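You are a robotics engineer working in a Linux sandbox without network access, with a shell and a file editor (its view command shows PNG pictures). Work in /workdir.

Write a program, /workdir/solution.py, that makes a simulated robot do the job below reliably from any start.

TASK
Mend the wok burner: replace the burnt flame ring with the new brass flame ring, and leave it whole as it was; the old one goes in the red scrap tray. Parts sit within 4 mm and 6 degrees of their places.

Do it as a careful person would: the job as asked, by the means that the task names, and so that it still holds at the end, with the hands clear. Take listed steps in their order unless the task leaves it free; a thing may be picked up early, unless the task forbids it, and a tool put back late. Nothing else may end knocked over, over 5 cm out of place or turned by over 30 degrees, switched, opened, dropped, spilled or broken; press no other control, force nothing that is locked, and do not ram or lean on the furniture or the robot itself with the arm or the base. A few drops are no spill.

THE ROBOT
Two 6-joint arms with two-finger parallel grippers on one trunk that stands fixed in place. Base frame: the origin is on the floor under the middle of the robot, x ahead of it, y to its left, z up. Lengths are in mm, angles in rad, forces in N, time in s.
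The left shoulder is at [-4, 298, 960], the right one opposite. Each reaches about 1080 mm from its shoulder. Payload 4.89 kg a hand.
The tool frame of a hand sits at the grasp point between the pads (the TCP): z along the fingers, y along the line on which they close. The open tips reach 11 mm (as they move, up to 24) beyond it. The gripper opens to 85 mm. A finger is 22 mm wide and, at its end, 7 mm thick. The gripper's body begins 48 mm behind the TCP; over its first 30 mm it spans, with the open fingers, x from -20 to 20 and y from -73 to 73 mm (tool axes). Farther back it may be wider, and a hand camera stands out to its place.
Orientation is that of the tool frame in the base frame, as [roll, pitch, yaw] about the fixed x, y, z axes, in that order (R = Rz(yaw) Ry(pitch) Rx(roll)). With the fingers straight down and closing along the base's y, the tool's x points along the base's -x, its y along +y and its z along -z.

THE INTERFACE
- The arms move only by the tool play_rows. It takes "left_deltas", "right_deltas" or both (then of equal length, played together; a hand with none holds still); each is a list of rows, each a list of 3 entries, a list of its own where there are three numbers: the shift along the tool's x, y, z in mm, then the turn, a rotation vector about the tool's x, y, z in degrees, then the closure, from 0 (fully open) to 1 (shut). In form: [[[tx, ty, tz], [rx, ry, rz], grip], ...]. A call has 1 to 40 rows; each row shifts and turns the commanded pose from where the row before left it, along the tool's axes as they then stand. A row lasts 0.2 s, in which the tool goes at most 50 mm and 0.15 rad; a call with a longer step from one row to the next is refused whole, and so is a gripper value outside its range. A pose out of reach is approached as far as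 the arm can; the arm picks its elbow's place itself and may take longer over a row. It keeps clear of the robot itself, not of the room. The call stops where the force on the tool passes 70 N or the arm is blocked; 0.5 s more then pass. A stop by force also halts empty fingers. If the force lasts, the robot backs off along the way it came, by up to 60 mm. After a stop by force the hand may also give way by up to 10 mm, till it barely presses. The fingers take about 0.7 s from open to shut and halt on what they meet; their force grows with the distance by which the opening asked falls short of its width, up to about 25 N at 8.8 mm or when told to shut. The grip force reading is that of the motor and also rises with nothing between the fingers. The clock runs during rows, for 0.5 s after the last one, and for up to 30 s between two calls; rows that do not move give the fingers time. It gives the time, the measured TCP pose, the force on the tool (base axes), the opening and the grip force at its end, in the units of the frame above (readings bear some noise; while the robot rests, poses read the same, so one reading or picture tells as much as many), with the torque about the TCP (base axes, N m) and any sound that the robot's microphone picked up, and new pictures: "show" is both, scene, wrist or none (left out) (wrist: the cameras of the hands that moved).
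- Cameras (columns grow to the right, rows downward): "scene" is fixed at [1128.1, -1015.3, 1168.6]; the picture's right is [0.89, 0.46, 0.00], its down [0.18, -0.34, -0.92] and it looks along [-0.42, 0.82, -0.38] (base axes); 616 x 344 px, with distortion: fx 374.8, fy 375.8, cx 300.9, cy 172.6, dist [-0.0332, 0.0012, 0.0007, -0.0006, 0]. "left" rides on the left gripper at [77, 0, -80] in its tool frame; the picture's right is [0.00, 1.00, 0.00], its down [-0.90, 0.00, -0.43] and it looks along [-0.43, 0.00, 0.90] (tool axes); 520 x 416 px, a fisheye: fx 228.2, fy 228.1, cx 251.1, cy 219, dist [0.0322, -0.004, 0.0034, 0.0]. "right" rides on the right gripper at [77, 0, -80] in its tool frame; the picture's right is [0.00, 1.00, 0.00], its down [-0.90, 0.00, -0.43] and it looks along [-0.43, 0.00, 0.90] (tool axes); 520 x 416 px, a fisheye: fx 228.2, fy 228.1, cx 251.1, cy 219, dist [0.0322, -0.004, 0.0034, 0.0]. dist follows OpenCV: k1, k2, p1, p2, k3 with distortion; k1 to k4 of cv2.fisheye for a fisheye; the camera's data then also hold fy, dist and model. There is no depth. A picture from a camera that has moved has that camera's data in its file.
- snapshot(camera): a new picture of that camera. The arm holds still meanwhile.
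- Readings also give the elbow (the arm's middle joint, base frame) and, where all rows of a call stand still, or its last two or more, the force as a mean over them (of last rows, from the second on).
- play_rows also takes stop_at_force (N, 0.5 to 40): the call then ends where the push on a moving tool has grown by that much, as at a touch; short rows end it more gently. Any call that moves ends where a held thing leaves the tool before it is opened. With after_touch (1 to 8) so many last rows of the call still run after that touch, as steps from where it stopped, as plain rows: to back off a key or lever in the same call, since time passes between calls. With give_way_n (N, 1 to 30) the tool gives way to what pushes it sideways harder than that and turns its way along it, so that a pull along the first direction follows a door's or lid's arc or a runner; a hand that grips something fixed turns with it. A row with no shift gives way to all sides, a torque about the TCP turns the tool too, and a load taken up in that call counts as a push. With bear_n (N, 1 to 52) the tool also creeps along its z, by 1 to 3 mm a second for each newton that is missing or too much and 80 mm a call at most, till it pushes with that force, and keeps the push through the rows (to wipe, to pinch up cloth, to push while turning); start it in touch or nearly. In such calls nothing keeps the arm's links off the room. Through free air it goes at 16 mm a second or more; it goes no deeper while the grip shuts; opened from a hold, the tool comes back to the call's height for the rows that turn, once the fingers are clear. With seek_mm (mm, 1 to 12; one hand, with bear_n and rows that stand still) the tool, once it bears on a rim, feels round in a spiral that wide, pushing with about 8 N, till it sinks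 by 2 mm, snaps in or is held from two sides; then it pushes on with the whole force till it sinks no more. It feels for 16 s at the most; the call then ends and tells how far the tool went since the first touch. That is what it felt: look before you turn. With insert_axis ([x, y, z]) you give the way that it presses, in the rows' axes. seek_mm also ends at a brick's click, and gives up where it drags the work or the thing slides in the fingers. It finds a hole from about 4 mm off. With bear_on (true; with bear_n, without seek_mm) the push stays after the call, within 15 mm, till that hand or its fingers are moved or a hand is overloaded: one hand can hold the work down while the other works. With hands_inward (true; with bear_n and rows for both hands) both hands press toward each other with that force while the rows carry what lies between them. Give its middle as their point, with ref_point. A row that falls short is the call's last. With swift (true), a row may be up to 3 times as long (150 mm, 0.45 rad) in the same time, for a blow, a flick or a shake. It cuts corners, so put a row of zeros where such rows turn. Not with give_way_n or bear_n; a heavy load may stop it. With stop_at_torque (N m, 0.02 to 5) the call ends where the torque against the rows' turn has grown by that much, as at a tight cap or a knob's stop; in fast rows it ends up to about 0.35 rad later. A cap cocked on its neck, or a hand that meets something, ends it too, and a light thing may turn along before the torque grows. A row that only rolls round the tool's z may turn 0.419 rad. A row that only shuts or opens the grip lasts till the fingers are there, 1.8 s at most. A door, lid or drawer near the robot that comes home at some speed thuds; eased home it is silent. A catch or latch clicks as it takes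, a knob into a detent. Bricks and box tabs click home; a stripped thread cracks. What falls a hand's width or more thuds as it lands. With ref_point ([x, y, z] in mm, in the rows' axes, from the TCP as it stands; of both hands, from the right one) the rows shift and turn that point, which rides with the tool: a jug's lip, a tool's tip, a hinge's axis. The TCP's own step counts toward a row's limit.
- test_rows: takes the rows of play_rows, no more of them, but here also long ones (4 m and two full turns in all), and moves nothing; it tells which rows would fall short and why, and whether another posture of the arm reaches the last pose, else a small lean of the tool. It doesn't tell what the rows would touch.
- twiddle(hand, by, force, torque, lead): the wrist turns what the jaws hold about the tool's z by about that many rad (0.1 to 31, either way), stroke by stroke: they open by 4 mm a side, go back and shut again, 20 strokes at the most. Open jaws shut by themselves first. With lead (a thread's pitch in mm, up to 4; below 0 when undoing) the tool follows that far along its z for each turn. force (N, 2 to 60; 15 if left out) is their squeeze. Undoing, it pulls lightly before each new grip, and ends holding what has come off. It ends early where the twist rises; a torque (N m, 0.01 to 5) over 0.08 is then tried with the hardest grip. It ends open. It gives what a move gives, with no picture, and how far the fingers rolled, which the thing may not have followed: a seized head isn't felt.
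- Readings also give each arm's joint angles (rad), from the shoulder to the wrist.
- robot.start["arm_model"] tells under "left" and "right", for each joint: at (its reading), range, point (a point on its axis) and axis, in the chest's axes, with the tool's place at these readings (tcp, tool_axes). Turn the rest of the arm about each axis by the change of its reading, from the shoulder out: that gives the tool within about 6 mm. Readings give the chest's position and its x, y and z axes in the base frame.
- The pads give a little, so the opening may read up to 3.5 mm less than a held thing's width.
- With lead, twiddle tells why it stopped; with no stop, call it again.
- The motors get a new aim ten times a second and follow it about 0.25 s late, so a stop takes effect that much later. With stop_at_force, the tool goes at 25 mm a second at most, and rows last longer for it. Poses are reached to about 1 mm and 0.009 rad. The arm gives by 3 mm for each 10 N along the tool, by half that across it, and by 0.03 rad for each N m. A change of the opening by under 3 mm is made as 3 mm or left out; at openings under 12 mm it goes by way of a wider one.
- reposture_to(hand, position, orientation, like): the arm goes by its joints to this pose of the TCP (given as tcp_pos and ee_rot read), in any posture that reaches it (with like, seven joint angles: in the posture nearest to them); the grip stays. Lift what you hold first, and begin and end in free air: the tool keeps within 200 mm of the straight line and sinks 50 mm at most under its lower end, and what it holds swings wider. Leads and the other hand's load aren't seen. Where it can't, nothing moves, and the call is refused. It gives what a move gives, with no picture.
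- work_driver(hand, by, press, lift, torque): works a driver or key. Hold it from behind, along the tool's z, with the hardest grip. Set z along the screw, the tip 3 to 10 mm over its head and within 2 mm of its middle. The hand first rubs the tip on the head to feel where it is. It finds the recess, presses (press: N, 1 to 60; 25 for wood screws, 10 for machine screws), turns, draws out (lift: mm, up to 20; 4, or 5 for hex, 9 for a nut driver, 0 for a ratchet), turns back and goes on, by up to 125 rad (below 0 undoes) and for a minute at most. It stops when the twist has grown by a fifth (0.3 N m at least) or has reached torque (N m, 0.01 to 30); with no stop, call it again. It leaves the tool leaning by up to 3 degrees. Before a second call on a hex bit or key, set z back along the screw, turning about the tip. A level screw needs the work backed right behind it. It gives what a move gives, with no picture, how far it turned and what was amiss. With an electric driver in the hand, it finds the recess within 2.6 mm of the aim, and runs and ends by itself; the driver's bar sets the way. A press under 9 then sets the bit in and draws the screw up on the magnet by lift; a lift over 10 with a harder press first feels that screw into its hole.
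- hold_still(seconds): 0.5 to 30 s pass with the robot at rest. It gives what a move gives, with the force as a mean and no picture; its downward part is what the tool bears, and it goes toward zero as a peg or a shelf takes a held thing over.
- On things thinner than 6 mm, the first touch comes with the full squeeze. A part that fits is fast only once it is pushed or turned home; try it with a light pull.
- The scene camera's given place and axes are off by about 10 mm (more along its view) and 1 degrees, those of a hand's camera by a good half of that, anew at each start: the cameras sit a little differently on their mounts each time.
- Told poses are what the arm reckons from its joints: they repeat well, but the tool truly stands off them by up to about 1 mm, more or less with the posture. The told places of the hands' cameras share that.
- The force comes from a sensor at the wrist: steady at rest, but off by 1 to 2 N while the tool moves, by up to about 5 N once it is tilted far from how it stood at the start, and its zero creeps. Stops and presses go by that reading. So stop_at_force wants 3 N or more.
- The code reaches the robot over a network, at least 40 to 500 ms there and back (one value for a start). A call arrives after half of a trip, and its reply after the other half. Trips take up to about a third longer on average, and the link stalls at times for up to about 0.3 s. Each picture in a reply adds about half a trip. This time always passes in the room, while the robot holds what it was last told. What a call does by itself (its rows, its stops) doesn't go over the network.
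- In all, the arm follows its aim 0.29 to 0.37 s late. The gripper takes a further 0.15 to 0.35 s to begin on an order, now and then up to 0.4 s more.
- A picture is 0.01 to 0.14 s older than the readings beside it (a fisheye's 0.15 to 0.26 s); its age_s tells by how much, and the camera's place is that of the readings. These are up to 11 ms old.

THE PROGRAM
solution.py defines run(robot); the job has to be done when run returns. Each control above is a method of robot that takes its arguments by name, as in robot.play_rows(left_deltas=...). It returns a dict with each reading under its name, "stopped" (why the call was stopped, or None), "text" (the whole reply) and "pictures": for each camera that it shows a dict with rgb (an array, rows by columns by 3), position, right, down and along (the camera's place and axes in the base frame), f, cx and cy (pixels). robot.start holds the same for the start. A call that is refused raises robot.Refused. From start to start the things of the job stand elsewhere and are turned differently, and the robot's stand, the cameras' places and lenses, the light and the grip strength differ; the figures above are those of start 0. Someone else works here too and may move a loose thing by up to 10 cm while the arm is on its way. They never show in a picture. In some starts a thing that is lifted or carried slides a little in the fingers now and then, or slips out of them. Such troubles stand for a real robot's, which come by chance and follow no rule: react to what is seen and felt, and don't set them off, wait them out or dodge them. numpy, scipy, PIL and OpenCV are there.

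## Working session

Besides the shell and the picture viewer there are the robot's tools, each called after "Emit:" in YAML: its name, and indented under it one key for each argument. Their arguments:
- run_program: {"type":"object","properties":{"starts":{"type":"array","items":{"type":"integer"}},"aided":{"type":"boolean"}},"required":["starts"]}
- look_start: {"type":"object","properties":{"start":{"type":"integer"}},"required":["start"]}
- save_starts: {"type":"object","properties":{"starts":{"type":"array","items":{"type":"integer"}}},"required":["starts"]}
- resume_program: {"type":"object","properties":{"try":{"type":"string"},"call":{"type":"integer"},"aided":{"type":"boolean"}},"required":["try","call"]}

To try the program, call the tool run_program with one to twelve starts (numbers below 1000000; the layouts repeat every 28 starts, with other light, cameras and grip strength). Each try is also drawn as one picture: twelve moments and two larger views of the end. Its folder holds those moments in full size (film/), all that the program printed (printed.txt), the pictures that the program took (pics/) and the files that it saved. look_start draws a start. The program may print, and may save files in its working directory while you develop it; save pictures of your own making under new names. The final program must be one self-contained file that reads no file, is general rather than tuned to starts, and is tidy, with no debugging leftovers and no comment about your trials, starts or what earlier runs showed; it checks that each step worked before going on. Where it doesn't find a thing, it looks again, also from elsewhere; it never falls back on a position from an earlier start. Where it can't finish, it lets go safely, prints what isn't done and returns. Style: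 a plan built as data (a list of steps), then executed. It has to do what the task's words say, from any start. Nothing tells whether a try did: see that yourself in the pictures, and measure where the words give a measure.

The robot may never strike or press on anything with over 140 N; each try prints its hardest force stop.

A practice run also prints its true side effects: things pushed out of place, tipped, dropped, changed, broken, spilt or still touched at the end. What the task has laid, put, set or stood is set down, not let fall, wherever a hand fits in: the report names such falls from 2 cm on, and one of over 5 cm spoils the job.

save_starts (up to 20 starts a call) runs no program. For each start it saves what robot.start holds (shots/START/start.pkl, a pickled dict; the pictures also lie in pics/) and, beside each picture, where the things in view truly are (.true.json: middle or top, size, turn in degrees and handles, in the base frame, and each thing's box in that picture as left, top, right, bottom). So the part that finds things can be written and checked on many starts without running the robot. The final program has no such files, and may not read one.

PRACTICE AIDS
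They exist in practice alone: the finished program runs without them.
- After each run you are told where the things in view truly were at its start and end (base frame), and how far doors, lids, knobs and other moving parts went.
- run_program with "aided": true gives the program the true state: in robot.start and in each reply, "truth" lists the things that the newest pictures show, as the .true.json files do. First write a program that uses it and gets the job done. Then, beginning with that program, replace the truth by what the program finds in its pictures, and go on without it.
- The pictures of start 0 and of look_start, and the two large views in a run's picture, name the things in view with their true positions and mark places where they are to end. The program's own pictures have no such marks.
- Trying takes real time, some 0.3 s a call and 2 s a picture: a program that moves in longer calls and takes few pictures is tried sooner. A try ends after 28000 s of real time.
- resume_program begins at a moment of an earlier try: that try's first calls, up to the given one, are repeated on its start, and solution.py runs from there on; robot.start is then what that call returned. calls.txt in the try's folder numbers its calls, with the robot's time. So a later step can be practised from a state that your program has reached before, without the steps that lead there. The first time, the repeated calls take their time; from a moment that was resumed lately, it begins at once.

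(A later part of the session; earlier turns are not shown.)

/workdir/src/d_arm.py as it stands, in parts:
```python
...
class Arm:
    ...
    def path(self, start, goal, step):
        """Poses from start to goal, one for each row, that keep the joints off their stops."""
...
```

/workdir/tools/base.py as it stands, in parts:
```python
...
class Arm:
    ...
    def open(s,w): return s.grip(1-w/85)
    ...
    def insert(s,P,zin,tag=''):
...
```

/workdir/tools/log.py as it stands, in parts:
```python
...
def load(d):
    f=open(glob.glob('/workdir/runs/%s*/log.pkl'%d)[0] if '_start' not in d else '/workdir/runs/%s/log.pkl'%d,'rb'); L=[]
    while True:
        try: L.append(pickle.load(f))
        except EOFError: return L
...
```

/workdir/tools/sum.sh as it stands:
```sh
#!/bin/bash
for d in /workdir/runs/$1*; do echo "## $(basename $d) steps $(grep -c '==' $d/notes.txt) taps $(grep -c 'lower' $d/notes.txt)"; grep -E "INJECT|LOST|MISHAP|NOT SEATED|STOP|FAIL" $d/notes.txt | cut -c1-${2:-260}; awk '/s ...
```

```bash
cd /workdir && cat src/g_job.py
```

```text
# ---------------------------------------------------------------- handling the parts

class Fitter(Bench):
    """Takes parts up and puts them in their places."""

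    HOVER = 45.0
    ROUND_VIEWS = [(260, -1.7, 0.15), (300, 0, 0), (250, 0.4, 0.5), (260, 1.7, 0.15)]
    CLOSE_VIEWS = [(190, 2.4, 0.1), (190, 0.8, 0.25), (190, -0.5, 0), (190, -2, 0.25)]
    OFFSETS = [(0, 0), (0, 0.9), (0, -0.9), (2.5, 0), (-2.5, 0), (0, 1.8), (0, -1.8), (2.5, 1),
               (-2.5, -1), (2.5, -1), (-2.5, 1), (5, 0), (-5, 0)]

    def __init__(self, robot):
        super().__init__(robot)
        self.slots = [Place('in the slotted block', self.block, [slot, slot @ turn(z=np.pi)], 20)
                      for slot in SLOTS]
        self.sockets = [Place('back in its socket', self.frame, [socket], 20) for socket in SOCKETS]

    # -- choosing

    def room_for(self, tool, grasp, part):
        """The room to spare round the open hand on its way down to this pose; 0 if there is none.

        More is asked for before a part is taken than when it is in the hand already.
        """
        needed, spare, above = (0.3, 0, 30) if self.load else (1.5, 6, 80)
        if not (self.reaches(tool, spare) and self.reaches(raised(tool, above), spare)):
            return 0.0
        room = np.inf
        for distance in (0, 12, 25, self.HOVER):
            room = min(room, self.clearance(backed(tool, distance), grasp.opening, part, 4.0))
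            if room < needed:
                return 0.0
        return room

    def wrist_turn(self, tool, other):
        return abs(self.arm.swing(tool)[0] - self.arm.swing(other)[0])

    def goal_for(self, part, grasp, place, coming_from):
        """The best of the place's poses for a part in this grasp, or None."""
        hold = inverse(part.local) if self.load else grasp.pose
        for pose in place.poses:
            goals = [pose @ turn(z=yaw) for yaw in (circle(24) if place.any_yaw else [0])]
            options = [(goal, place.in_base(goal) @ hold) for goal in goals]
            for goal, tool in sorted(options, key=lambda item: self.wrist_turn(item[1], coming_from)):
                if self.room_for(tool, grasp, part):
                    return goal
        return None

    def grasp_for(self, part, place):
        """The best grasp that serves both where the part is and where it is to go, or None."""
        if self.load:
            serves = ((self.true_hold or not place.depth)
                      and self.goal_for(part, self.grasp, place, self.arm.aim) is not None)
            return self.grasp if serves else None
        best, least, hopeless = None, np.inf, set()
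        for grasp in grasps_of(part.shape):
            if grasp.cost > least:
                break
            tool = part.pose @ grasp.pose
            room = 0 if grasp.kind in hopeless else self.room_for(tool, grasp, part)
            if not room:
                continue
            goal = self.goal_for(part, grasp, place, tool)
            if goal is None:
                hopeless.update([grasp.kind] * place.any_yaw)
                continue
            turning = (self.wrist_turn(tool, self.arm.aim) / 2
                       + self.wrist_turn(tool, place.in_base(goal) @ grasp.pose))
            cost = grasp.cost + 0.05 * turning + 0.5 / room
            if cost < least:
                best, least = grasp, cost
        return best

    def loose_grasp_for(self, part):
        """The best grasp that will at least get a part away from where it lies."""
        for grasp in sorted(loose_grasps(part), key=lambda grasp: grasp.cost):
            tool = part.pose @ grasp.pose
            if (self.reaches(tool) and self.clearance(tool, grasp.width, part, 8.0) > 0.5
                    and self.room_for(tool, grasp, None)):
                return grasp
        raise Failure(f'the fingers cannot get at the {part.name}')

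    def free_spots(self, part, wanted, near):
        """Free spots for a part on the table, some way apart.

        First come those near a point that are within easy reach and have the wanted room round them.
        """
        others = [carry(thing.pose, thing.shape.skin) for thing in self.scene if thing is not part]
        grid = np.mgrid[-600:600:10, -350:350:10, 0:1].reshape(3, -1).T
        spots, radius = carry(self.table.pose, grid), part.shape.radius
        room = cKDTree(np.vstack(others)[:, :2]).query(spots[:, :2])[0] - radius
        edge = (TABLE_TOP.high - abs(grid))[:, :2].min(1) - radius
        stretch = abs(np.linalg.norm((spots - self.arm.base)[:, :2], axis=1) - 580)
        lacks = np.maximum([wanted - room, wanted + 60 - edge, stretch - 210, grid[:, 1] - 150], 0)
        cost = np.linalg.norm(spots - near, axis=1) + (20, 3, 10, 10) @ lacks
        free = (room > 10) & (edge > 15) & (stretch < 250 + radius)
        while free.any():
            spot = spots[free][cost[free].argmin()]
            free &= np.linalg.norm(spots - spot, axis=1) > 25
            yield spot

    def handy_spot(self, part):
        """A spot on the table at which the hand can get at a part from many sides."""
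        ahead = unit((self.table.middle - self.arm.base) * (1, 1, 0))
        for spot in self.free_spots(part, 85, self.arm.base + 600 * ahead):
            return spot
        raise Failure('there is no room on the table')

    def aside(self, part):
        """A place on the table for a round part."""
        spots = islice(self.free_spots(part, 35, self.frame.middle), 20)
        return Place('aside', None, [shift(*spot[:2]) @ part.shape.rests[0] for spot in spots], any_yaw=True)

    def stops_for(self, part):
        """Places where a part can be set down to be taken anew."""
        others = [support for support in self.supports if support is not part]
        stops = [place for place in self.slots + self.sockets
                 if part.shape is SUPPORT and not any(map(place.holds, others))]
        spot = self.handy_spot(part)
        for rest, yaw in product(part.shape.rests, circle(8)):
            pose = shift(*spot[:2]) @ turn(z=yaw) @ rest
            stops.append(Place('on the table', None, [pose], any_yaw=not part.shape.period))
        return stops

    def route(self, part, place):
        """The grasp and the next stop on the way to the place that needs the fewest regrasps."""
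        def kinds(stop):
            if stop not in usable:
                load, self.load = self.load, None
                samples = {grasp.kind: grasp for grasp in grasps_of(part.shape)}.values()
                lenient = replace(stop, any_yaw=not part.shape.period)
                usable[stop] = {grasp.kind for grasp in samples
                                if self.goal_for(part, grasp, lenient, self.arm.aim) is not None}
                self.load = load
            return usable[stop]

        level, spare, usable = [place], None, {}
        while level:
            for stop in level:
                grasp = self.grasp_for(part, stop)
                if grasp:
                    return grasp, stop
            if spare is None:
                spare = [stop for stop in self.stops_for(part) if stop is not place]
            onward = set().union(*map(kinds, level))
            level = [stop for stop in spare if kinds(stop) & onward]
            spare = [stop for stop in spare if stop not in level]
        return None, None

    # -- seeing the parts

    def fit_resting(self, part, pictures, spread=1.2):
        """Fits a part that rests on something else, and tells how well the pictures agree."""
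        about, angle = part.pose @ shift(*part.shape.middle), spread / 50
        fit(pictures, self.scene,
            [(part, about, [spread] * 3 + [angle, angle, angle * bool(part.shape.period)])])
        return agreement(pictures, [part], self.scene)

    def confirm(self, part, pictures):
        """Raises a mishap unless the pictures show the part about where it is thought to be."""
        if part.parent is not None and not self.keep_track(part.root, pictures):
            raise Mishap(f'the {part.root.name} has been moved')
        former = part.pose
        score = self.fit_resting(part, pictures) if part.parent else self.fit_standing(part, pictures, 2.0)
        note('confirm', part.name, round(score, 2), told(inverse(former) @ part.pose))  # dev
        if score < (0.3 if part.parent is self.table else 0.4):
            self.lost = part
            raise Mishap(f'the {part.name} is not where it should be')

    def fit_held(self, pictures):
        """Finds the load in the fingers, in which it may have slid down or turned.

        Only edges that stay put from picture to picture count, since the background does not.
        """
        stills = [picture.from_hand() for picture in pictures]
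        part, down = Thing(self.load.name, self.load.shape), -pictures[-1].tool[2, :3]
        by_faces = part.shape is SUPPORT and self.grasp.width < 14
        spread = (1, 0.5, 2, 0.004, 0.03, 0.004) if by_faces else (2, 1, 2, 0.04, 0.04, 0.01)
        best = -np.inf
        for angle, slide in product((0, 0.13, -0.13, 0.27, -0.27), range(0, 33, 4)):
            part.local = shift(*slide * down) @ turn(y=angle) @ self.gripped
            fit(stills, [part], [(part, np.eye(4), spread)])
            points, tangents = visible_edges(stills[0], [part], [part])
            shown = np.prod([still.bears_out(points, tangents) + 0.05 for still in stills], axis=0)
            shown, weights = shown ** (1 / len(stills)), 1 + 1.5 * tangents[:, 1] ** 2
            change = part.local @ inverse(self.gripped)
            along = change[:3, 3] @ down
            odd = (np.linalg.norm(change[:3, 3] - along * down) / 1.5,
                   np.linalg.norm(rotation_vector(change)) / 0.035)
            merit = (shown - 0.3) @ weights - 4 * min(abs(along) / 3, 1) - 2 * np.log1p(np.square(odd)).sum()
            if merit > best:
                best, self.load.local = merit, part.local
                share = shown @ weights / (weights.sum() + 5)  # dev
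            if merit > 60:
                break
        note('held', part.name, len(pictures), round(best, 1), round(share, 2), told(self.load.local @ inverse(self.gripped)))  # dev

    def seek(self, part, pictures, centre, half, hints):
        """Seeks a part that may lie any way near the centre, or at one of the hinted poses.

        Tells how well the pictures agree with the best pose, and leaves the part in it.
        """
        def could_rest(pose, slack=4.5):
            gap = min(self.gap(part, pose), carry(pose, shape.skin)[:, 2].min() - TABLE)
            return self.on_table(pose[:3, 3]) and abs(gap) < slack

        def weigh(pose, parent, bonus=0.0):
            part.put(pose, parent)
            (self.fit_resting if parent else self.fit_standing)(part, bare, 3.5)
            own = missing = 0
            for picture, rest in zip(pictures, bare):
                edges = visible_edges(picture, [part], self.scene)
                own += rest.bears_out(*edges).sum()
                missing += (1 - picture.bears_out(*edges)).sum()
            if could_rest(part.pose, 3.0):
                fitted.append((own - (0.3 - bonus) * (own + missing), own / (own + missing + 20), part.pose, parent))
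            note('      try', round(own - (0.3 - bonus) * (own + missing)), round(own / (own + missing + 20), 2), bonus, could_rest(part.pose, 3.0), told(part.pose))  # dev

        part.parent = part.local = None
        bare = [picture.without(self.scene, [self.leaflet]) for picture in pictures]
        shape, fitted = part.shape, [(0.0, 0.0, hints[0], self.table)]
        for pose in hints:
            if np.all(abs(pose[:2, 3] - centre[:2]) < half):
                weigh(pose, self.table, 0.02)
        for pose in Evidence(bare, centre, half, 4.0).candidates(part, [part], shape.rests, 6, could_rest):
            weigh(pose, None, 0.05)
        if max(fitted, key=lambda item: item[0])[1] < 0.62:
            evidence = Evidence(bare, centre, half, 5.0, levels=18)
            for pose in evidence.candidates(part, [part], shape.leanings(), 18, could_rest):
                weigh(pose, self.table)
        self.fitted = fitted  # dev
        merit, score, pose, parent = max(fitted, key=lambda item: item[0])
        part.put(pose, parent)
        note('seek', part.name, round(merit), round(score, 2), parent and parent.name, told(pose))  # dev
        return score

    def recover(self, place):
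        """Finds the part that has gone astray, looking ever farther from where it was last."""
        part, near = self.lost, self.lost.middle
        homes = [home for home in self.slots + self.sockets if part.shape is SUPPORT] + [place]
        hints = [part.pose] + [home.in_base(pose) for home in homes if home and home.depth for pose in home.poses]
        tiles = carry(self.table.pose, list(product(range(-440, 441, 220), (-220, 0, 220), [0])))
        for centre in [near, *sorted(tiles, key=lambda tile: np.linalg.norm(tile - near))]:
            part.parent = part.local = None
            pictures = self.views(np.r_[centre[:2], TABLE + 40], self.ROUND_VIEWS)
            self.review(pictures)
            if len(pictures) > 2 and self.seek(part, pictures, centre, 150, hints) > 0.35:
                pictures = (pictures + self.views(part.middle, self.CLOSE_VIEWS))[-5:]
                if self.seek(part, pictures, part.middle, 75, [part.pose] + hints) > 0.41:
                    if not part.shape.period:
                        yaw = bearing((inverse(part.pose) @ hints[0])[:, 0])
                        part.local = part.local @ turn(z=yaw)
                    self.lost = None
                    return
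        raise Failure(f'the {part.name} is not to be found')

    # -- taking and placing

    def way_out(self, part):
        """The shift that gets a part clear: straight up, unless it has fallen under something."""
        def room(way):
            gaps = [self.gap(part, shift(*share * way) @ part.pose) for share in (0.25, 0.5, 0.75, 1)]
            return min(*gaps, self.gap(part, shift(*way + 25 * UP) @ part.pose), -1.5)

        ways = [carry(turn(z=a), (far, 0, up)) for far, up in ((15, 25), (35, 12)) for a in circle(12)]
        return 30 * UP if part.parent not in (None, self.table) else max([30 * UP, *ways], key=room)

    def take(self, part, grasp):
        self.arm.asked_opening = grasp.opening
        self.travel(backed(part.pose @ grasp.pose, self.HOVER))
        self.confirm(part, [self.look()])
        note('take', part.name, grasp.kind and np.round(grasp.kind, 2), round(grasp.width), round(self.arm.swing(self.arm.aim)[0], 2))  # dev
        tool, way_out = part.pose @ grasp.pose, self.way_out(part)
        self.go(backed(tool, self.HOVER - 10), step=10.0)
        if self.feel((tool - self.arm.aim)[:3, 3]) > 1.5:
            raise Mishap(f'the fingers met something at the {part.name}')
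        self.arm.rest()
        self.arm.set_opening(0)
        note('grip', self.arm.opening, self.arm.force, told(inverse(tool) @ self.arm.measured), way_out)  # dev
        if not -(4 if grasp.kind else grasp.width / 2) < self.arm.opening - grasp.width < 3:
            self.arm.set_opening(grasp.opening)
            raise Mishap(f'the fingers missed the {part.name}')
        miss = (tool[:3, 3] - self.arm.position) @ tool[:3, :3] * (1, 0, 1)
        self.load, self.gripped = part, shift(*miss) @ inverse(grasp.pose)
        self.grasp = grasp if grasp.kind else replace(grasp, width=self.arm.opening)
        self.true_hold = bool(grasp.kind)
        part.parent, part.local = self.hand, self.gripped
        if self.feel(way_out, force=25.0) > 1:
            self.feel((tool - self.arm.aim)[:3, 3] - UP, force=40.0)
            self.let_go(self.table)
            self.lost = part
            raise Mishap(f'the {part.name} is stuck')

    def line_up(self, place):
        """Brings the load over its place, by sight of both, and gives its goal there."""
        part = self.load
        goal = self.goal_for(part, self.grasp, place, self.arm.aim)
        if goal is None:
            raise Mishap(f'the {part.name} cannot get to its place as it is held')
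        pictures = []
        for sideways, height, needed in ((14, 75, 0.3), (-14, 37, self.FOUND)):
            self.travel(raised(place.in_base(goal) @ inverse(part.local), height) @ shift(y=sideways))
            pictures.append(self.look())
            self.fit_held(pictures)
            if not self.keep_track(place.on, pictures, needed):
                raise Mishap(f'the {place.on.name} has been moved')
        return goal

    def steer_to(self, tool):
        """Makes good what the joints' friction has left of the level way to the pose."""
        self.arm.rest()
        for _ in range(2):
            miss = (tool[:3, 3] - self.arm.position) * (1, 1, 0)
            note('   steer', miss)  # dev
            if np.linalg.norm(miss) < 0.55:
                break
            if np.linalg.norm(miss) > 5:
                raise Mishap('the arm does not get there')
            self.go(shift(*miss * 0.7) @ self.arm.aim)

    def lower_into(self, place, goal, offset):
        """Lowers the load by feel, that far off its goal, and tells whether it went home."""
        seat = place.in_base(goal)
        tool = shift(*seat[:3, :2] @ offset) @ seat @ inverse(self.load.local)
        self.go(raised(tool, 37), step=10.0)
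        if not self.feel((place.depth + 5 - 37) * UP) and place.depth:
            self.steer_to(tool)
        beyond, slack = (5, 2.5) if place.depth else (25, 9 if self.true_hold else 37)
        for force in (5.0, 14.0):
            free = self.arm.force  # dev
            self.feel((tool[2, 3] - beyond - self.arm.aim[2, 3]) * UP, force, step=1.5)
            short = self.arm.aim[2, 3] - tool[2, 3]
            note('lower', offset, round(short, 1), 'F', (self.arm.force - free) @ seat[:3, :3], 'at', (self.arm.position - (seat @ inverse(self.load.local))[:3, 3]) @ seat[:3, :3])  # dev
            if not 2.5 < short < place.depth - 2:
                break
        if 0.1 - beyond < short < slack:
            return True
        self.go(raised(tool, 50), step=12.0)
        return False

    def let_go(self, on):
        part, self.load = self.load, None
        part.put(part.pose, on)
        self.arm.set_opening(self.grasp.opening)
        self.go(backed(self.arm.aim, self.HOVER), step=12.0)

    def set_down(self, place):
        """Puts the load in the place, trying close by if it lands on the rim."""
        part = self.load
        for offset in self.OFFSETS if place.depth else [(0, 0)]:
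            goal = self.line_up(place)
            if self.lower_into(place, goal, offset):
                self.let_go(place.on)
                part.local = goal
                self.confirm(part, [self.look()])
                return
        self.true_hold = False
        raise Mishap(f'the {part.name} does not go down into its place')

    def lay_down(self):
        """Sets the load on the table as it hangs, and leaves it to settle."""
        part, spot = self.load, self.handy_spot(self.load)
        heading = self.arm.swing(self.arm.aim)[0] - self.arm.posture(self.arm.aim)[0]
        tool = shift(*spot + 150 * UP) @ fingers_down()
        tool = tool @ turn(z=-heading - self.arm.posture(tool)[0])
        self.travel(shift(*(spot - carry(tool @ part.local, part.shape.middle))[:2]) @ tool)
        self.feel(-150 * UP)
        self.let_go(self.table)
        self.lost = part

    def back_off(self):
        """Draws the hand back from whatever it has met and takes a new look at the table."""
        self.go(backed(self.arm.aim, 50), step=12.0)
        if not self.lost:
            self.review(self.views(np.r_[self.arm.aim[:2, 3], TABLE], [(360, 0, 0)]))

    def advance(self, part, place):
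        """Brings the part to its place, or to somewhere from which that can be done."""
        grasp, stop = self.route(part, place)
        note('route', stop and stop.name, grasp and grasp.kind and np.round(grasp.kind, 2), stop and told(stop.poses[0]))  # dev
        if not self.load:
            self.take(part, grasp or self.loose_grasp_for(part))
        elif not stop:
            self.lay_down()
        if stop:
            self.set_down(stop)

    def do(self, step):
        """Works at the step till the part is seen in its place."""
        part, upset, unseen = step.part, False, step.look_first
        for _ in range(20):
            try:
                if upset:
                    self.back_off()
                if self.lost:
                    self.recover(step.place)
                elif unseen:
                    self.confirm(part, self.views(part.middle, self.CLOSE_VIEWS[1:3]))
                upset = unseen = False
                if not self.load and step.is_done():
                    part.put(part.pose, step.place and step.place.on)
                    return
                self.advance(part, step.place or self.aside(part))
            except Mishap as mishap:
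                note('MISHAP', mishap)  # dev
                upset = True
                if part.parent is self.table:
                    self.lost = part
        raise Failure(f'the {part.name} does not get to its place')

    def withdraw(self):
        """Sets down whatever is still in the hand and takes the hand clear."""
        for _ in range(3):
            with suppress(Failure, Mishap, self.robot.Refused):
                if self.load:
                    self.lay_down()
                if self.arm:
                    self.go(raised(self.arm.aim, max(TABLE + 260 - self.arm.aim[2, 3], 1)))
                return

    # -- the plan

    def plan(self):
        frame = self.frame
        spots = sorted(product((0, -6, 6, -12, 12), (0, -11, 11, -22, 22)), key=np.linalg.norm)
        floor = [shift(x, y, TRAY_FLOOR - TABLE) @ rest for rest in BURNT_RING.rests for x, y in spots]
        tray = Place('in the scrap tray', self.tray, floor, any_yaw=True)
        taking_apart = [*map(Step, self.supports, self.slots), Step(self.cap), Step(self.shield)]
        swapping = [Step(self.burnt_ring, tray),
                    Step(self.brass_ring, Place('on the burner', frame, [RING_SEAT], 7, any_yaw=True))]
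        putting_together = [Step(self.shield, Place('back on the burner', frame, [SHIELD_SEAT], 16)),
                            Step(self.cap, Place('back on the burner', frame, [CAP_SEAT], 9)),
                            *map(Step, self.supports[::-1], self.sockets[::-1])]
        checking = [replace(step, look_first=True) for step in swapping[:1] + putting_together[1:]]
        return taking_apart + swapping + putting_together + checking


def run(robot):
    fitter = Fitter(robot)
    steps = fitter.plan()
    try:
        fitter.survey()
        while steps:
            note('==', steps[0])  # dev
            fitter.do(steps[0])
            del steps[0]
    except (Failure, Mishap, robot.Refused) as trouble:
        note('FAIL', trouble)  # dev
        print(f'Stopped: {trouble}. Not done: {"; ".join(map(str, steps))}.')
    fitter.withdraw()
```

```bash
cd /workdir && tools/sum.sh 023 200 | cut -c1-200 | awk '/^##/{n=0} n++<14'
```

```text
## 023_start0 steps 1 taps 0
[23] INJECT drop pan support 1 [749.7 -42.4 927.1]
[26] LOST pan support 1 0.0 [754.7 -38.3 893. ]
[26] MISHAP the pan support 1 has slipped
[50] 141.3 STOP ['stopped in row 5 (right hand): the held thing left the tool; the commanded pose is now the measured one']
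[51] LOST pan support 1 0.0 [810.5 -77.9 774.8]
[51] MISHAP the pan support 1 has slipped
[70] MISHAP the pan support 1 is not where it should be
[195] FAIL the pan support 1 is not to be found
[155] search scrap tray [0.76, 0.15, 0.12, 0.1] <1028.8 -440.2 740.1|0.0 0.0 -41.1>
[176] search slotted block [0.94, 0.48, 0.47, 0.03] <699.6 7.0 739.9|0.0 0.0 45.0>
## 023_start13 steps 17 taps 12
[96] INJECT drop burner cap [ 797.8 -445.2  905.1]
[99] LOST burner cap 0.0 [ 797.7 -445.5  882.7]
[99] MISHAP the burner cap has slipped
[187] INJECT drop brass flame ring [ 763.6 -343.4  906.1]
[190] LOST brass flame ring 0.0 [ 794.1 -337.7  874.2]
[190] MISHAP the brass flame ring has slipped
[259] INJECT drop burner cap [ 793.4 -345.5  919.6]
[262] LOST burner cap 0.0 [ 793.3 -345.6  897.4]
[262] MISHAP the burner cap has slipped
## 023_start14 steps 3 taps 3
[23] INJECT drop pan support 1 [ 660.2 -162.1  913.9]
[26] LOST pan support 1 0.0 [ 664.3 -158.1  880.9]
[26] MISHAP the pan support 1 has slipped
[120] INJECT drop pan support 3 [ 716.6 -286.2  934.7]
[123] LOST pan support 3 0.0 [ 712.2 -286.9  901.2]
[123] MISHAP the pan support 3 has slipped
[262] FAIL the pan support 3 is not to be found
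[216] search scrap tray [0.78, 0.22, 0.09, 0.18] <949.1 -576.2 739.5|-0.0 -0.0 -12.4>
[245] search scrap tray [0.78, 0.2, 0.09, 0.13] <949.1 -576.1 739.5|-0.0 0.0 -12.4>
## 023_start16 steps 1 taps 0
[23] INJECT drop pan support 1 [475.8 404.9 915.1]
[26] LOST pan support 1 0.0 [475.9 399.6 881.9]
[26] MISHAP the pan support 1 has slipped
[291] FAIL the pan support 1 does not get to its place
## 023_start20 steps 1 taps 129
[23] INJECT drop pan support 1 [ 734.7 -201.9  928.7]
[26] LOST pan support 1 0.0 [ 736.5 -200.2  895.8]
[26] MISHAP the pan support 1 has slipped
[214] MISHAP the pan support 1 does not go down into its place
[323] MISHAP the pan support 1 cannot get to its place as it is held
[503] MISHAP the pan support 1 does not go down into its place
[687] MISHAP the pan support 1 does not go down into its place
[737] MISHAP the pan support 1 cannot get to its place as it is held
[917] MISHAP the pan support 1 does not go down into its place
[1098] MISHAP the pan support 1 does not go down into its place
[1278] MISHAP the pan support 1 does not go down into its place
[1315] MISHAP the pan support 1 cannot get to its place as it is held
[1375] MISHAP the pan support 1 cannot get to its place as it is held
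## 023_start3 steps 2 taps 4
[23] INJECT drop pan support 1 [537.  352.9 914.6]
[26] LOST pan support 1 0.0 [536.6 348.1 881.6]
[26] MISHAP the pan support 1 has slipped
[125] INJECT drop pan support 2 [463.1 353.2 915.7]
[128] LOST pan support 2 0.0 [463.1 348.  882.7]
[128] MISHAP the pan support 2 has slipped
[139] FAIL the fingers cannot get at the pan support 2
## 023_start8 steps 17 taps 12
[23] INJECT drop pan support 1 [ 709.8 -186.7  925.8]
[26] LOST pan support 1 0.0 [ 713.3 -182.9  892.4]
[26] MISHAP the pan support 1 has slipped
[75] INJECT drop pan support 2 [ 681.5 -200.1  916. ]
[78] LOST pan support 2 0.0 [ 684.4 -196.2  883. ]
[78] MISHAP the pan support 2 has slipped
[149] INJECT drop burner cap [ 792.3 -218.2  904.9]
[152] LOST burner cap 0.0 [ 791.8 -218.6  882.6]
[152] MISHAP the burner cap has slipped
[261] INJECT drop wind shield [ 856.3 -344.5  914.1]
[264] LOST wind shield 0.0 [ 782.4 -329.8  881.4]
[264] MISHAP the wind shield has slipped
[341] INJECT drop burner cap [ 785.9 -267.4  911.7]
## 023_start9 steps 3 taps 3
[47] INJECT drop pan support 2 [ 689.3 -241.   915. ]
[50] LOST pan support 2 0.0 [ 688.5 -236.2  881.9]
[50] MISHAP the pan support 2 has slipped
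[128] INJECT drop pan support 3 [ 771.1 -368.   933.8]
[131] LOST pan support 3 0.0 [ 768.8 -372.6  901.2]
[131] MISHAP the pan support 3 has slipped
[255] FAIL the pan support 3 is not to be found
[222] search scrap tray [0.85, 0.17, 0.2, 0.2] <887.8 -599.5 739.6|-0.0 0.0 -80.2>
```

```bash
cd /workdir && grep -v "try " runs/023_start16/notes.txt | grep -v "track\|steer" | awk '/INJECT/{p=1} p' | head -90 | cut -c1-190
```

```text
[23] INJECT drop pan support 1 [475.8 404.9 915.1]
[26] LOST pan support 1 0.0 [475.9 399.6 881.9]
[26] MISHAP the pan support 1 has slipped
[33] seek pan support 1 140 0.57 None <567.0 547.9 783.0|-145.9 -84.1 -25.1>
[33]    found [560.3 536.4 762.3] 160 truth [([560.0, 536.0, 763.0], 160)]
[41] seek pan support 1 240 0.61 None <566.9 547.7 784.0|-146.3 -83.5 -25.2>
[41]    found [560.2 536.2 763.2] 160 truth [([560.0, 536.0, 763.0], 160)]
[41] route None None None
[43] confirm pan support 1 0.68 <0.2 -0.1 0.8|0.1 0.0 -0.4>
[43] take pan support 1 None 17 1.24
[47] grip 12.0 [-1.  0.  1.] <0.5 0.2 0.2|-0.0 -0.3 -0.2> [ 0.  0. 30.]
[48] route None None None
[60] seek pan support 1 167 0.55 None <509.5 590.9 782.8|-126.1 -107.8 -21.7>
[60]    found [507.5 577.8 762. ] 160 truth [([507.0, 577.0, 763.0], 160)]
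[68] seek pan support 1 223 0.58 None <509.6 591.0 783.5|-126.4 -107.5 -21.7>
[68]    found [507.4 577.9 762.7] 160 truth [([507.0, 577.0, 763.0], 160)]
[68] route None None None
[70] confirm pan support 1 0.7 <-0.1 -0.0 0.3|-0.2 0.1 0.2>
[70] take pan support 1 None 15 1.5
[74] grip 12.0 [ 0.4 -0.4  1.1] <0.5 -0.2 -0.1|0.3 0.1 -0.3> [ 0.  0. 30.]
[75] route None None None
[87] seek pan support 1 180 0.57 None <507.8 593.1 782.7|-120.3 -113.4 -20.7>
[87]    found [507.  579.9 761.9] 160 truth [([507.0, 579.0, 763.0], 160)]
[95] seek pan support 1 245 0.62 None <507.8 593.3 783.2|-120.6 -113.2 -20.7>
[95]    found [507.  580.  762.5] 160 truth [([507.0, 579.0, 763.0], 160)]
[95] route None None None
[97] confirm pan support 1 0.76 <-1.0 0.2 -0.5|-0.2 0.1 0.2>
[97] take pan support 1 None 13 -1.64
[101] grip 12.0 [-0.1 -0.9  0.8] <0.1 -0.0 0.5|0.2 -0.1 0.2> [ 0.  0. 30.]
[102] route None None None
[114] seek pan support 1 179 0.57 None <508.6 595.3 782.5|-122.1 -111.7 -21.0>
[114]    found [507.4 582.  761.7] 160 truth [([507.0, 582.0, 763.0], 160)]
[122] seek pan support 1 246 0.61 None <508.6 595.3 783.5|-122.8 -111.1 -21.2>
[122]    found [507.3 582.1 762.7] 160 truth [([507.0, 582.0, 763.0], 160)]
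[122] route None None None
[124] confirm pan support 1 0.83 <-1.0 0.1 -0.3|0.0 0.0 -0.1>
[124] take pan support 1 None 13 -1.65
[128] grip 12.0 [-0.3 -0.5  0.9] <0.4 -0.2 0.3|-0.2 0.2 0.3> [ 0.  0. 30.]
[129] route None None None
[141] seek pan support 1 184 0.58 None <508.3 594.0 782.5|-122.1 -111.7 -21.0>
[141]    found [507.1 580.7 761.8] 160 truth [([507.0, 580.0, 763.0], 160)]
[149] seek pan support 1 247 0.62 None <508.4 594.1 783.2|-122.3 -111.6 -21.0>
[149]    found [507.2 580.9 762.5] 160 truth [([507.0, 580.0, 763.0], 160)]
[149] route None None None
[151] confirm pan support 1 0.76 <-1.1 0.3 -0.5|0.1 0.1 -0.3>
[151] take pan support 1 None 16 -1.6
[155] grip 12.0 [ 0.6 -0.7  0.6] <0.7 -0.1 -0.3|-0.1 0.0 -0.3> [ 0.  0. 30.]
[156] route None None None
[168] seek pan support 1 191 0.59 None <506.3 594.3 782.4|-114.5 -118.5 -19.7>
[168]    found [506.7 581.  761.6] 160 truth [([507.0, 581.0, 763.0], 160)]
[176] seek pan support 1 240 0.61 None <506.5 594.6 783.0|-114.6 -118.5 -19.7>
[176]    found [506.9 581.3 762.3] 160 truth [([507.0, 581.0, 763.0], 160)]
[176] route None None None
[178] confirm pan support 1 0.7 <0.3 -0.6 -0.2|0.1 0.0 -0.3>
[178] take pan support 1 None 15 1.53
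[182] grip 12.0 [-0.4 -1.   1. ] <0.1 -0.3 -0.9|-0.2 -0.1 0.1> [ 0.  0. 30.]
[183] route None None None
[195] seek pan support 1 181 0.57 None <508.7 593.6 782.6|-120.0 -113.6 -20.6>
[195]    found [507.9 580.3 761.9] 160 truth [([508.0, 580.0, 763.0], 160)]
[203] seek pan support 1 235 0.61 None <508.8 593.8 783.0|-120.2 -113.5 -20.7>
[203]    found [508.  580.5 762.2] 160 truth [([508.0, 580.0, 763.0], 160)]
[203] route None None None
[205] confirm pan support 1 0.76 <0.1 -0.3 -0.6|0.1 0.0 -0.4>
[205] take pan support 1 None 16 1.39
[209] grip 12.0 [-0.8  0.3  0.9] <0.3 -0.2 -0.6|0.0 -0.1 -0.1> [ 0.  0. 30.]
[210] route None None None
[222] seek pan support 1 180 0.57 None <509.1 593.9 782.6|-125.3 -108.6 -21.6>
[222]    found [507.2 580.7 761.8] 160 truth [([507.0, 580.0, 763.0], 160)]
[230] seek pan support 1 237 0.6 None <509.2 594.0 783.6|-125.4 -108.5 -21.5>
[230]    found [507.3 580.9 762.8] 160 truth [([507.0, 580.0, 763.0], 160)]
[230] route None None None
[232] confirm pan support 1 0.59 <0.0 -0.3 0.5|-0.1 0.0 0.1>
[232] take pan support 1 None 17 1.29
[236] grip 12.0 [-0.7 -0.6  1. ] <0.2 -0.0 -0.2|0.1 -0.1 -0.0> [ 0.  0. 30.]
[237] route None None None
[249] seek pan support 1 180 0.57 None <511.0 592.1 782.9|-134.4 -98.9 -23.2>
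[249]    found [507.1 579.4 762.2] 160 truth [([507.0, 579.0, 763.0], 160)]
[257] seek pan support 1 221 0.58 None <511.1 592.3 783.7|-134.2 -99.1 -23.1>
[257]    found [507.2 579.6 763. ] 160 truth [([507.0, 579.0, 763.0], 160)]
[257] route None None None
[259] confirm pan support 1 0.67 <-0.2 0.3 0.4|0.0 0.1 -0.0>
[259] take pan support 1 None 17 1.41
[263] grip 12.0 [-0.2 -0.2  1.1] <0.5 0.4 -0.9|0.4 -0.0 0.1> [ 0.  0. 30.]
[264] route None None None
[276] seek pan support 1 173 0.56 None <508.1 592.7 782.8|-123.8 -110.1 -21.3>
[276]    found [506.5 579.5 762. ] 160 truth [([507.0, 579.0, 763.0], 160)]
[284] seek pan support 1 239 0.6 None <508.2 592.9 783.3|-123.9 -110.0 -21.3>
[284]    found [506.6 579.7 762.6] 160 truth [([507.0, 579.0, 763.0], 160)]
[284] route None None None
[286] confirm pan support 1 0.77 <-0.9 0.4 -0.3|0.0 0.0 -0.1>
```

```bash
cd /workdir && grep -v "try " runs/023_start20/notes.txt | grep -v "track\|steer" | awk '/INJECT/{p=1} p' | head -75 | cut -c1-170
```

```text
[23] INJECT drop pan support 1 [ 734.7 -201.9  928.7]
[26] LOST pan support 1 0.0 [ 736.5 -200.2  895.8]
[26] MISHAP the pan support 1 has slipped
[35] seek pan support 1 79 0.51 table <800.8 -249.9 821.8|1.3 -4.3 54.1>
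[35]    found [ 788.6 -266.4  835.4] 4 truth [([788.0, -265.0, 835.0], 5), ([686.0, -331.0, 840.0], 0), ([802.0, -419.0, 840.0], 0)]
[43] seek pan support 1 140 0.58 table <799.1 -248.5 822.5|3.9 -3.6 55.7>
[43]    found [ 787.9 -265.8  835.9] 5 truth [([788.0, -265.0, 835.0], 5)]
[43] route in the slotted block [ 3.1 -0.5] <0.0 0.0 27.0|0.0 0.0 0.0>
[45] confirm pan support 1 0.6 <-0.3 -0.8 -0.3|-1.1 0.8 -0.2>
[45] take pan support 1 [ 3.1 -0.5] 12 -2.18
[49] grip 12.0 [-1.6  0.5  1.3] <1.3 -0.3 -4.6|0.0 -0.0 0.1> [ 0.  0. 30.]
[54] held pan support 1 1 28.0 0.59 <-0.1 0.3 0.0|-0.0 -0.6 -0.0>
[58] held pan support 1 2 27.2 0.59 <1.0 0.4 -0.6|0.0 -0.6 0.1>
[64] lower (0, 0) 5.0 F [-0.  -0.   0.2] at [-0.8  0.1  0.9]
[65] lower (0, 0) 4.9 F [-0.4  0.1  1.8] at [-0.5 -0.1  0.8]
[68] held pan support 1 1 34.6 0.67 <1.1 0.3 -0.6|0.0 -0.5 0.0>
[72] held pan support 1 2 31.6 0.64 <1.0 0.4 -0.7|0.0 -0.5 0.1>
[78] lower (0, 0.9) 5.3 F [-0.5  0.2  1.2] at [-0.5  0.4  1.1]
[79] lower (0, 0.9) 5.2 F [ 0.7 -0.4  1.2] at [-0.7  0.4  1. ]
[82] held pan support 1 1 34.6 0.67 <1.0 0.3 -0.3|0.0 -0.6 0.0>
[86] held pan support 1 2 30.7 0.62 <0.8 0.4 -0.5|0.0 -0.6 0.1>
[92] lower (0, -0.9) 4.7 F [ 0.2  0.2 -0. ] at [-0.3 -0.4  0.4]
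[93] lower (0, -0.9) 4.6 F [-0.1 -0.6  2.1] at [-0.1 -0.4  0.3]
[96] held pan support 1 1 34.2 0.67 <1.2 0.2 -0.6|0.0 -0.6 0.0>
[100] held pan support 1 2 33.4 0.65 <0.8 0.3 -0.6|0.0 -0.6 0.1>
[104] lower (2.5, 0) 4.9 F [ 0.  -0.1  2.6] at [2.1 0.  0.5]
[105] lower (2.5, 0) 4.7 F [ 0.2 -0.2 -0.1] at [2.1 0.  0.3]
[108] held pan support 1 1 29.4 0.6 <0.4 0.2 -0.3|0.0 -0.9 0.0>
[112] held pan support 1 2 27.5 0.58 <0.4 0.3 -0.3|0.0 -0.9 0.1>
[117] lower (-2.5, 0) 20.7 F [-0.6  0.2 -0.2] at [-2.   0.3 16.2]
[120] held pan support 1 1 36.7 0.68 <0.5 0.2 -0.3|0.0 -0.9 0.0>
[124] held pan support 1 2 36.6 0.68 <0.5 0.3 -0.5|0.0 -0.6 0.1>
[128] lower (0, 1.8) 4.3 F [-0.1 -0.6 -0.1] at [-0.3  1.6 -0.3]
[129] lower (0, 1.8) 4.2 F [0.4 0.2 1.9] at [-0.1  1.6 -0.4]
[132] held pan support 1 1 37.2 0.7 <1.1 0.2 -0.7|0.0 -0.7 -0.0>
[136] held pan support 1 2 32.4 0.64 <0.9 0.3 -0.7|-0.0 -0.8 0.1>
[140] lower (0, -1.8) 4.8 F [ 0.1 -0.1  0. ] at [-0.4 -1.9  0.2]
[141] lower (0, -1.8) 4.6 F [-0.6  0.1  2.7] at [-0.6 -2.4  0. ]
[144] held pan support 1 1 39.6 0.72 <1.1 0.2 -0.7|-0.0 -0.8 0.1>
[148] held pan support 1 2 34.0 0.66 <0.8 0.2 -0.7|0.0 -0.6 0.1>
[152] lower (2.5, 1) 22.6 F [ 0.  -0.  -0.3] at [ 2.3  0.2 17.9]
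[155] held pan support 1 1 39.8 0.73 <1.2 0.2 -0.7|-0.0 -0.6 0.0>
[159] held pan support 1 2 35.2 0.67 <0.7 0.3 -0.5|0.0 -0.8 0.1>
[163] lower (-2.5, -1) 4.5 F [ 0.4  0.  -0.1] at [-3.  -1.  -0.3]
[164] lower (-2.5, -1) 4.5 F [-0.4 -0.1  2.3] at [-2.8 -1.1 -0.3]
[167] held pan support 1 1 32.4 0.64 <0.5 0.2 -0.4|0.0 -0.9 0.0>
[171] held pan support 1 2 32.6 0.64 <0.5 0.3 -0.5|0.0 -0.9 0.1>
[176] lower (2.5, -1) 4.5 F [-0.4 -0.1  0.7] at [ 2.3 -0.7 -0.3]
[177] lower (2.5, -1) 4.3 F [ 0.3 -0.3  2.2] at [ 2.2 -0.8 -0.5]
[180] held pan support 1 1 31.6 0.64 <1.1 0.3 -0.7|-0.0 -0.9 0.0>
[184] held pan support 1 2 33.9 0.66 <0.7 0.3 -0.6|0.0 -0.9 0.1>
[190] lower (-2.5, 1) 20.9 F [-0.3  0.1  0.4] at [-2.3  1.  16.1]
[193] held pan support 1 1 37.6 0.7 <1.0 0.2 -0.7|-0.0 -0.9 0.0>
[197] held pan support 1 2 35.4 0.68 <0.9 0.3 -0.8|-0.0 -1.0 0.1>
[202] lower (5, 0) 24.4 F [-0.3 -0.1  1.3] at [ 5.1  0.  19.5]
[205] held pan support 1 1 39.9 0.73 <1.1 0.2 -0.8|-0.0 -0.8 0.0>
[209] held pan support 1 2 35.8 0.68 <0.9 0.3 -0.8|-0.0 -0.9 0.1>
[213] lower (-5, 0) 24.6 F [-0.4  0.2  1.8] at [-4.9 -0.  19.7]
[214] MISHAP the pan support 1 does not go down into its place
[217] route None None None
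[229] seek pan support 1 196 0.59 None <608.8 47.1 755.2|100.2 38.1 -105.2>
[229]    found [598.2  37.7 775.4] 87 truth [([599.0, 38.0, 775.0], 88)]
[237] seek pan support 1 245 0.6 None <608.8 47.1 755.6|100.0 38.5 -104.8>
[237]    found [598.3  37.6 775.7] 87 truth [([599.0, 38.0, 775.0], 88)]
[237] route in the slotted block [ 3.1 -0.8] <0.0 0.0 27.0|0.0 0.0 0.0>
[239] confirm pan support 1 0.76 <0.3 -0.5 -0.4|-0.6 -0.2 0.1>
[239] take pan support 1 [ 3.1 -0.8] 12 0.73
[243] grip 12.0 [-1.4  1.1  1.9] <2.8 0.2 -4.0|0.2 -0.0 -0.3> [ 0.  0. 30.]
[246] held pan support 1 1 8.0 0.47 <0.9 0.2 1.5|-0.0 -0.4 0.0>
[250] held pan support 1 2 8.9 0.48 <1.1 0.2 1.4|0.0 -0.6 0.0>
[256] lower (0, 0) 19.7 F [-0.4 -0.1  3.1] at [ 0.6 -0.1 15. ]
[259] held pan support 1 1 7.5 0.66 <0.6 0.3 2.7|-0.0 -16.2 0.0>
[263] held pan support 1 2 6.1 0.43 <1.1 0.3 1.4|-0.0 -0.6 0.1>
[269] lower (0, 0.9) 19.7 F [ 0.4 -0.3  2.2] at [ 0.4  0.9 15. ]
[272] held pan support 1 1 8.7 0.49 <1.0 0.2 1.5|-0.0 -0.4 0.0>
```

```bash
cd /workdir && head -24 runs/023_start20/notes.txt | cut -c1-200; cat tools/rec.py; cat tools/notes.py; cat tmp/drop.py; grep -h " grip " runs/02[0-3]*/notes.txt | awk -F'<' '{print $2}' | awk -F'|' '{print $1}' | awk '{print int($3+10.5)-10}' | sort -n | uniq -c
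```

```text
[4] search burner frame [0.43, 0.47, 0.32, 0.28] <778.4 -346.5 728.2|-0.1 0.0 172.8>
[9] mount <1.7 -2.5 -19.2|0.2 0.1 -0.3> ['<769.5 -341.4 739.9|-0.0 0.0 172.9>']
[9] mount <-7.3 1.2 7.1|0.2 -0.2 0.2> ['<769.5 -341.4 740.0|-0.0 0.0 172.9>']
[9] search slotted block [0.87, 0.27, 0.15, 0.19] <629.5 -134.6 739.9|0.1 0.0 45.1>
[9] search brass flame ring [0.79, 0.39, 0.17, 0.16] <491.9 -201.4 740.2|0.0 0.0 0.0>
[9] search scrap tray [0.79, 0.59, 0.19, 0.28] <910.8 -548.8 738.7|0.0 0.0 -42.8>
[9] mount <2.4 -2.7 -19.7|0.1 0.0 -0.4> ['<769.4 -341.3 740.3|-0.0 0.0 172.9>', '<629.3 -134.3 740.0|0.0 -0.0 45.0>', '<491.6 -200.9 740.0|0.0 0.0 0.0>', '<910.6 -548.7 739.8|0.0 0.0 -42.7>']
[9] mount <-5.0 -1.9 8.1|-0.1 -0.4 0.0> ['<769.4 -341.3 740.0|-0.0 0.0 172.9>', '<629.3 -134.3 739.9|-0.0 -0.0 45.0>', '<491.6 -200.9 740.0|0.0 0.0 0.0>', '<910.6 -548.7 739.9|0.0 0.0 -42.7>']
[9] search table [0.68, 0.4, 0.35, 0.33] <878.1 -283.8 739.6|0.1 -0.0 -45.1>
[9] search leaflet [0.64, 0.37, 0.21, 0.32] <970.0 -99.4 740.5|-0.3 0.1 43.0>
[15] mount <2.0 -3.2 -19.6|0.1 0.1 -0.3> ['<769.4 -341.2 740.4|-0.0 -0.0 172.9>', '<629.1 -134.4 740.1|0.0 -0.0 45.0>', '<491.5 -201.0 740.0|0.0 0.0 0.0>', '<910.9 -548.7 739.6|0.0 0.0 -42.6>']
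[15] track burner frame 0.77 <0.1 -0.0 0.1|-0.0 -0.0 0.1>
[15] == put the pan support 1 in the slotted block
[15] route in the slotted block [3.1 0. ] <0.0 0.0 27.0|0.0 0.0 0.0>
[17] track burner frame 0.82 <-0.3 -0.3 -0.2|0.0 0.0 -0.0>
[17] confirm pan support 1 0.59 <0.0 -0.3 0.1|-0.3 0.5 0.2>
[17] take pan support 1 [3.1 0. ] 12 -2.22
[21] grip 12.0 [0.1 0.4 0.4] <2.0 -0.0 -3.9|-0.2 0.1 0.1> [ 0.  0. 30.]
[23] INJECT drop pan support 1 [ 734.7 -201.9  928.7]
[26] LOST pan support 1 0.0 [ 736.5 -200.2  895.8]
[26] MISHAP the pan support 1 has slipped
[35] track burner frame 0.67 <0.1 0.3 0.0|-0.0 -0.0 -0.0>
[35] track slotted block 0.91 <-0.3 -0.3 0.2|0.0 0.0 0.1>
[35] track brass flame ring 0.82 <-0.2 -0.3 0.2|0.0 -0.0 0.0>


import pickle as _pickle, time as _time, traceback as _tb
_run = run
class _Rec:
    def __init__(self, robot):
        self._r = robot; self.start = robot.start; self.Refused = robot.Refused
        self._f = open('log.pkl', 'wb'); self._put(('start', {}, robot.start)); self.n = 0; self.last = None
    def _put(self, x):
        _pickle.dump(x, self._f); self._f.flush()
    def __getattr__(self, name):
        def call(**k):
            r = getattr(self._r, name)(**k); self.n += 1
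            if name == 'snapshot': self.last = r
            self._put((name, k, r))
            if r.get('stopped') and 'as was asked' not in r['stopped'] or 'out of reach' in r['text']:
                note('%s STOP %s' % (r.get('time_s'), [l[:170] for l in r['text'].split('\n') if not l.startswith(('left_', 'right_', 'chest', 'time', 'right joints', 'left joints'))]))
            return r
        return call
def run(robot):
    global REC, NOTES
    NOTES = open('notes.txt', 'w')
    t = _time.time(); c = _time.process_time(); REC = _Rec(robot)
    try:
        _run(REC)
    except Exception:
        print(_tb.format_exc())
    print('real %.0f cpu %.0f calls %d' % (_time.time() - t, _time.process_time() - c, REC.n))

def told(pose):
    if pose is None: return None
    return '<%.1f %.1f %.1f|%.1f %.1f %.1f>' % (*pose[:3, 3], *np.degrees(rotation_vector(pose)))
NOTES = None
def note(*a):
    print('[%d]' % REC.n if globals().get('REC') else '', *[np.round(x, 1) if isinstance(x, np.ndarray) else round(x, 2) if isinstance(x, float) else x for x in a], flush=True, file=NOTES)
np.set_printoptions(legacy='1.25', suppress=True)

# dev: lets parts fall on the way, and saves what the search gets
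import random as _random
DROP = dict(armed=False, fitter=None, n=0, rng=None)
_play, _take, _seek, _look, _do = Arm.play, Fitter.take, Fitter.seek, Arm.look, Fitter.do
def play(self, poses, **options):
    f = DROP['fitter']
    if f and f.load and DROP['armed'] and not options and len(poses) >= 5 and np.linalg.norm((poses[-1] - self.aim)[:2, 3]) > DROP['least']:
        DROP['armed'] = False
        k = DROP['rng'].randrange(2, len(poses) - 1)
        closure = [1.0] * k + [1 - (f.grasp.width + 7) / 85] * 4
        chunk = (poses + poses[-1:] * 4)[:k + 4]
        steps = [inverse(a) @ b for a, b in zip([self.aim, *chunk], chunk)]
        rows = [[s[:3, 3].tolist(), np.degrees(rotation_vector(s)).tolist(), c] for s, c in zip(steps, closure)]
        self.reading = self.robot.play_rows(**{self.side + '_deltas': rows[:40]})
        self.aim = self.measured
        note('INJECT drop', f.load.name, self.aim[:3, 3])
        _play(self, [self.aim] * 3); _play(self, [self.aim])
        return False
    return _play(self, poses, **options)
def do(self, step):
    DROP['fitter'] = self
    if DROP['rng'] is None:
        DROP['rng'] = _random.Random(int(self.frame.pose[0, 3] * 1000)); DROP['skip'] = DROP['rng'].random() < SKIP
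    DROP['armed'] = DROP['rng'].random() < (0.0 if DROP['skip'] and step.place in self.slots else CHANCE)
    DROP['least'] = 20 if DROP['rng'].random() < 0.2 else 60
    DROP['skip_used'] = True
    return _do(self, step)
def look(self):
    p = _look(self); return p
def seek(self, part, pictures, centre, half, hints):
    DROP['n'] += 1
    last = REC.last
    truth = [t for t in last.get('truth', []) if t['name'] in part.name and np.linalg.norm(np.subtract(t['centre'], centre)[:2]) < half * 1.5] if last else None
    D = dict(part=part.name, centre=centre, half=half, hints=hints, mount=self.arm.camera.mount, side=self.arm.side, pics=[p.data for p in pictures], truth=truth,
             things={t.name: (t.parent and t.parent.name, t.local) for t in self.things + [self.table]})
    score = _seek(self, part, pictures, centre, half, hints)
    D['result'] = part.pose; D['score'] = score
    _pickle.dump(D, open('seek%02d.pkl' % DROP['n'], 'wb'))
    note('   found', part.middle, round(np.degrees(tilt(part.pose))), 'truth', [(t['centre'], t['tilt']) for t in truth or []])
    return score
Arm.play, Fitter.seek, Fitter.do = play, seek, do
SKIP, CHANCE = 0.3, 0.45
      8 -5
      4 -4
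     18 -1
    159 0
     86 1
      2 2
```

```bash
cd /workdir && grep " grip " runs/0*/notes.txt | awk -F'<' '{split($2,a,/[ |]/); if (a[3]<-2.5 || a[3]>2.5) print $1}' | cut -d/ -f2 | sort | uniq -c; ls -d runs/*start20; cat > tmp/skew.py <<'E'
import sys, pickle, glob, numpy as np
sys.path.insert(0,'tools')
from scipy.spatial.transform import Rotation as R
M=np.eye(4); M[:3,3]=(77,0,-80); M[:3,:3]=np.array([[0, 1, 0], [-0.90279, 0, -0.43008], [-0.43008, 0, 0.90279]]).T
np.set_printoptions(suppress=True, precision=1, linewidth=200)
for d in sys.argv[1:]:
    try: f=open(d+'/log.pkl','rb')
    except: continue
    sk=[];loc=[]
    while len(sk)<14:
        try: name,k,r=pickle.load(f)
        except EOFError: break
        if name=='snapshot':
            s=k['camera']; p=r['pictures'][s]
            C=np.eye(4); C[:3,3]=p['position']; C[:3,:3]=np.transpose([p['right'],p['down'],p['along']])
            T=C@np.linalg.inv(M)
            Rm=R.from_euler('xyz',r[s+'_ee_rot']).as_matrix()
            sk.append((s,np.array(r[s+'_tcp_pos'])-T[:3,3], (np.array(r[s+'_tcp_pos'])-T[:3,3])@Rm))
    s=sk[-1][0]
    a=np.array([x[1] for x in sk if x[0]==s]); b=np.array([x[2] for x in sk if x[0]==s])
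    print(d, s, 'base', a.mean(0), a.std(0), 'tool', b.mean(0), b.std(0))
E
python tmp/skew.py runs/02[0-3]_start*
```

```text
      1 020_start20
     11 023_start20
runs/020_start20
runs/023_start20Traceback (most recent call last):
  File "/workdir/tmp/skew.py", line 17, in <module>
    Rm=R.from_euler('xyz',r[s+'_ee_rot']).as_matrix()
                          ~^^^^^^^^^^^^^
KeyError: 'left_ee_rot'
```

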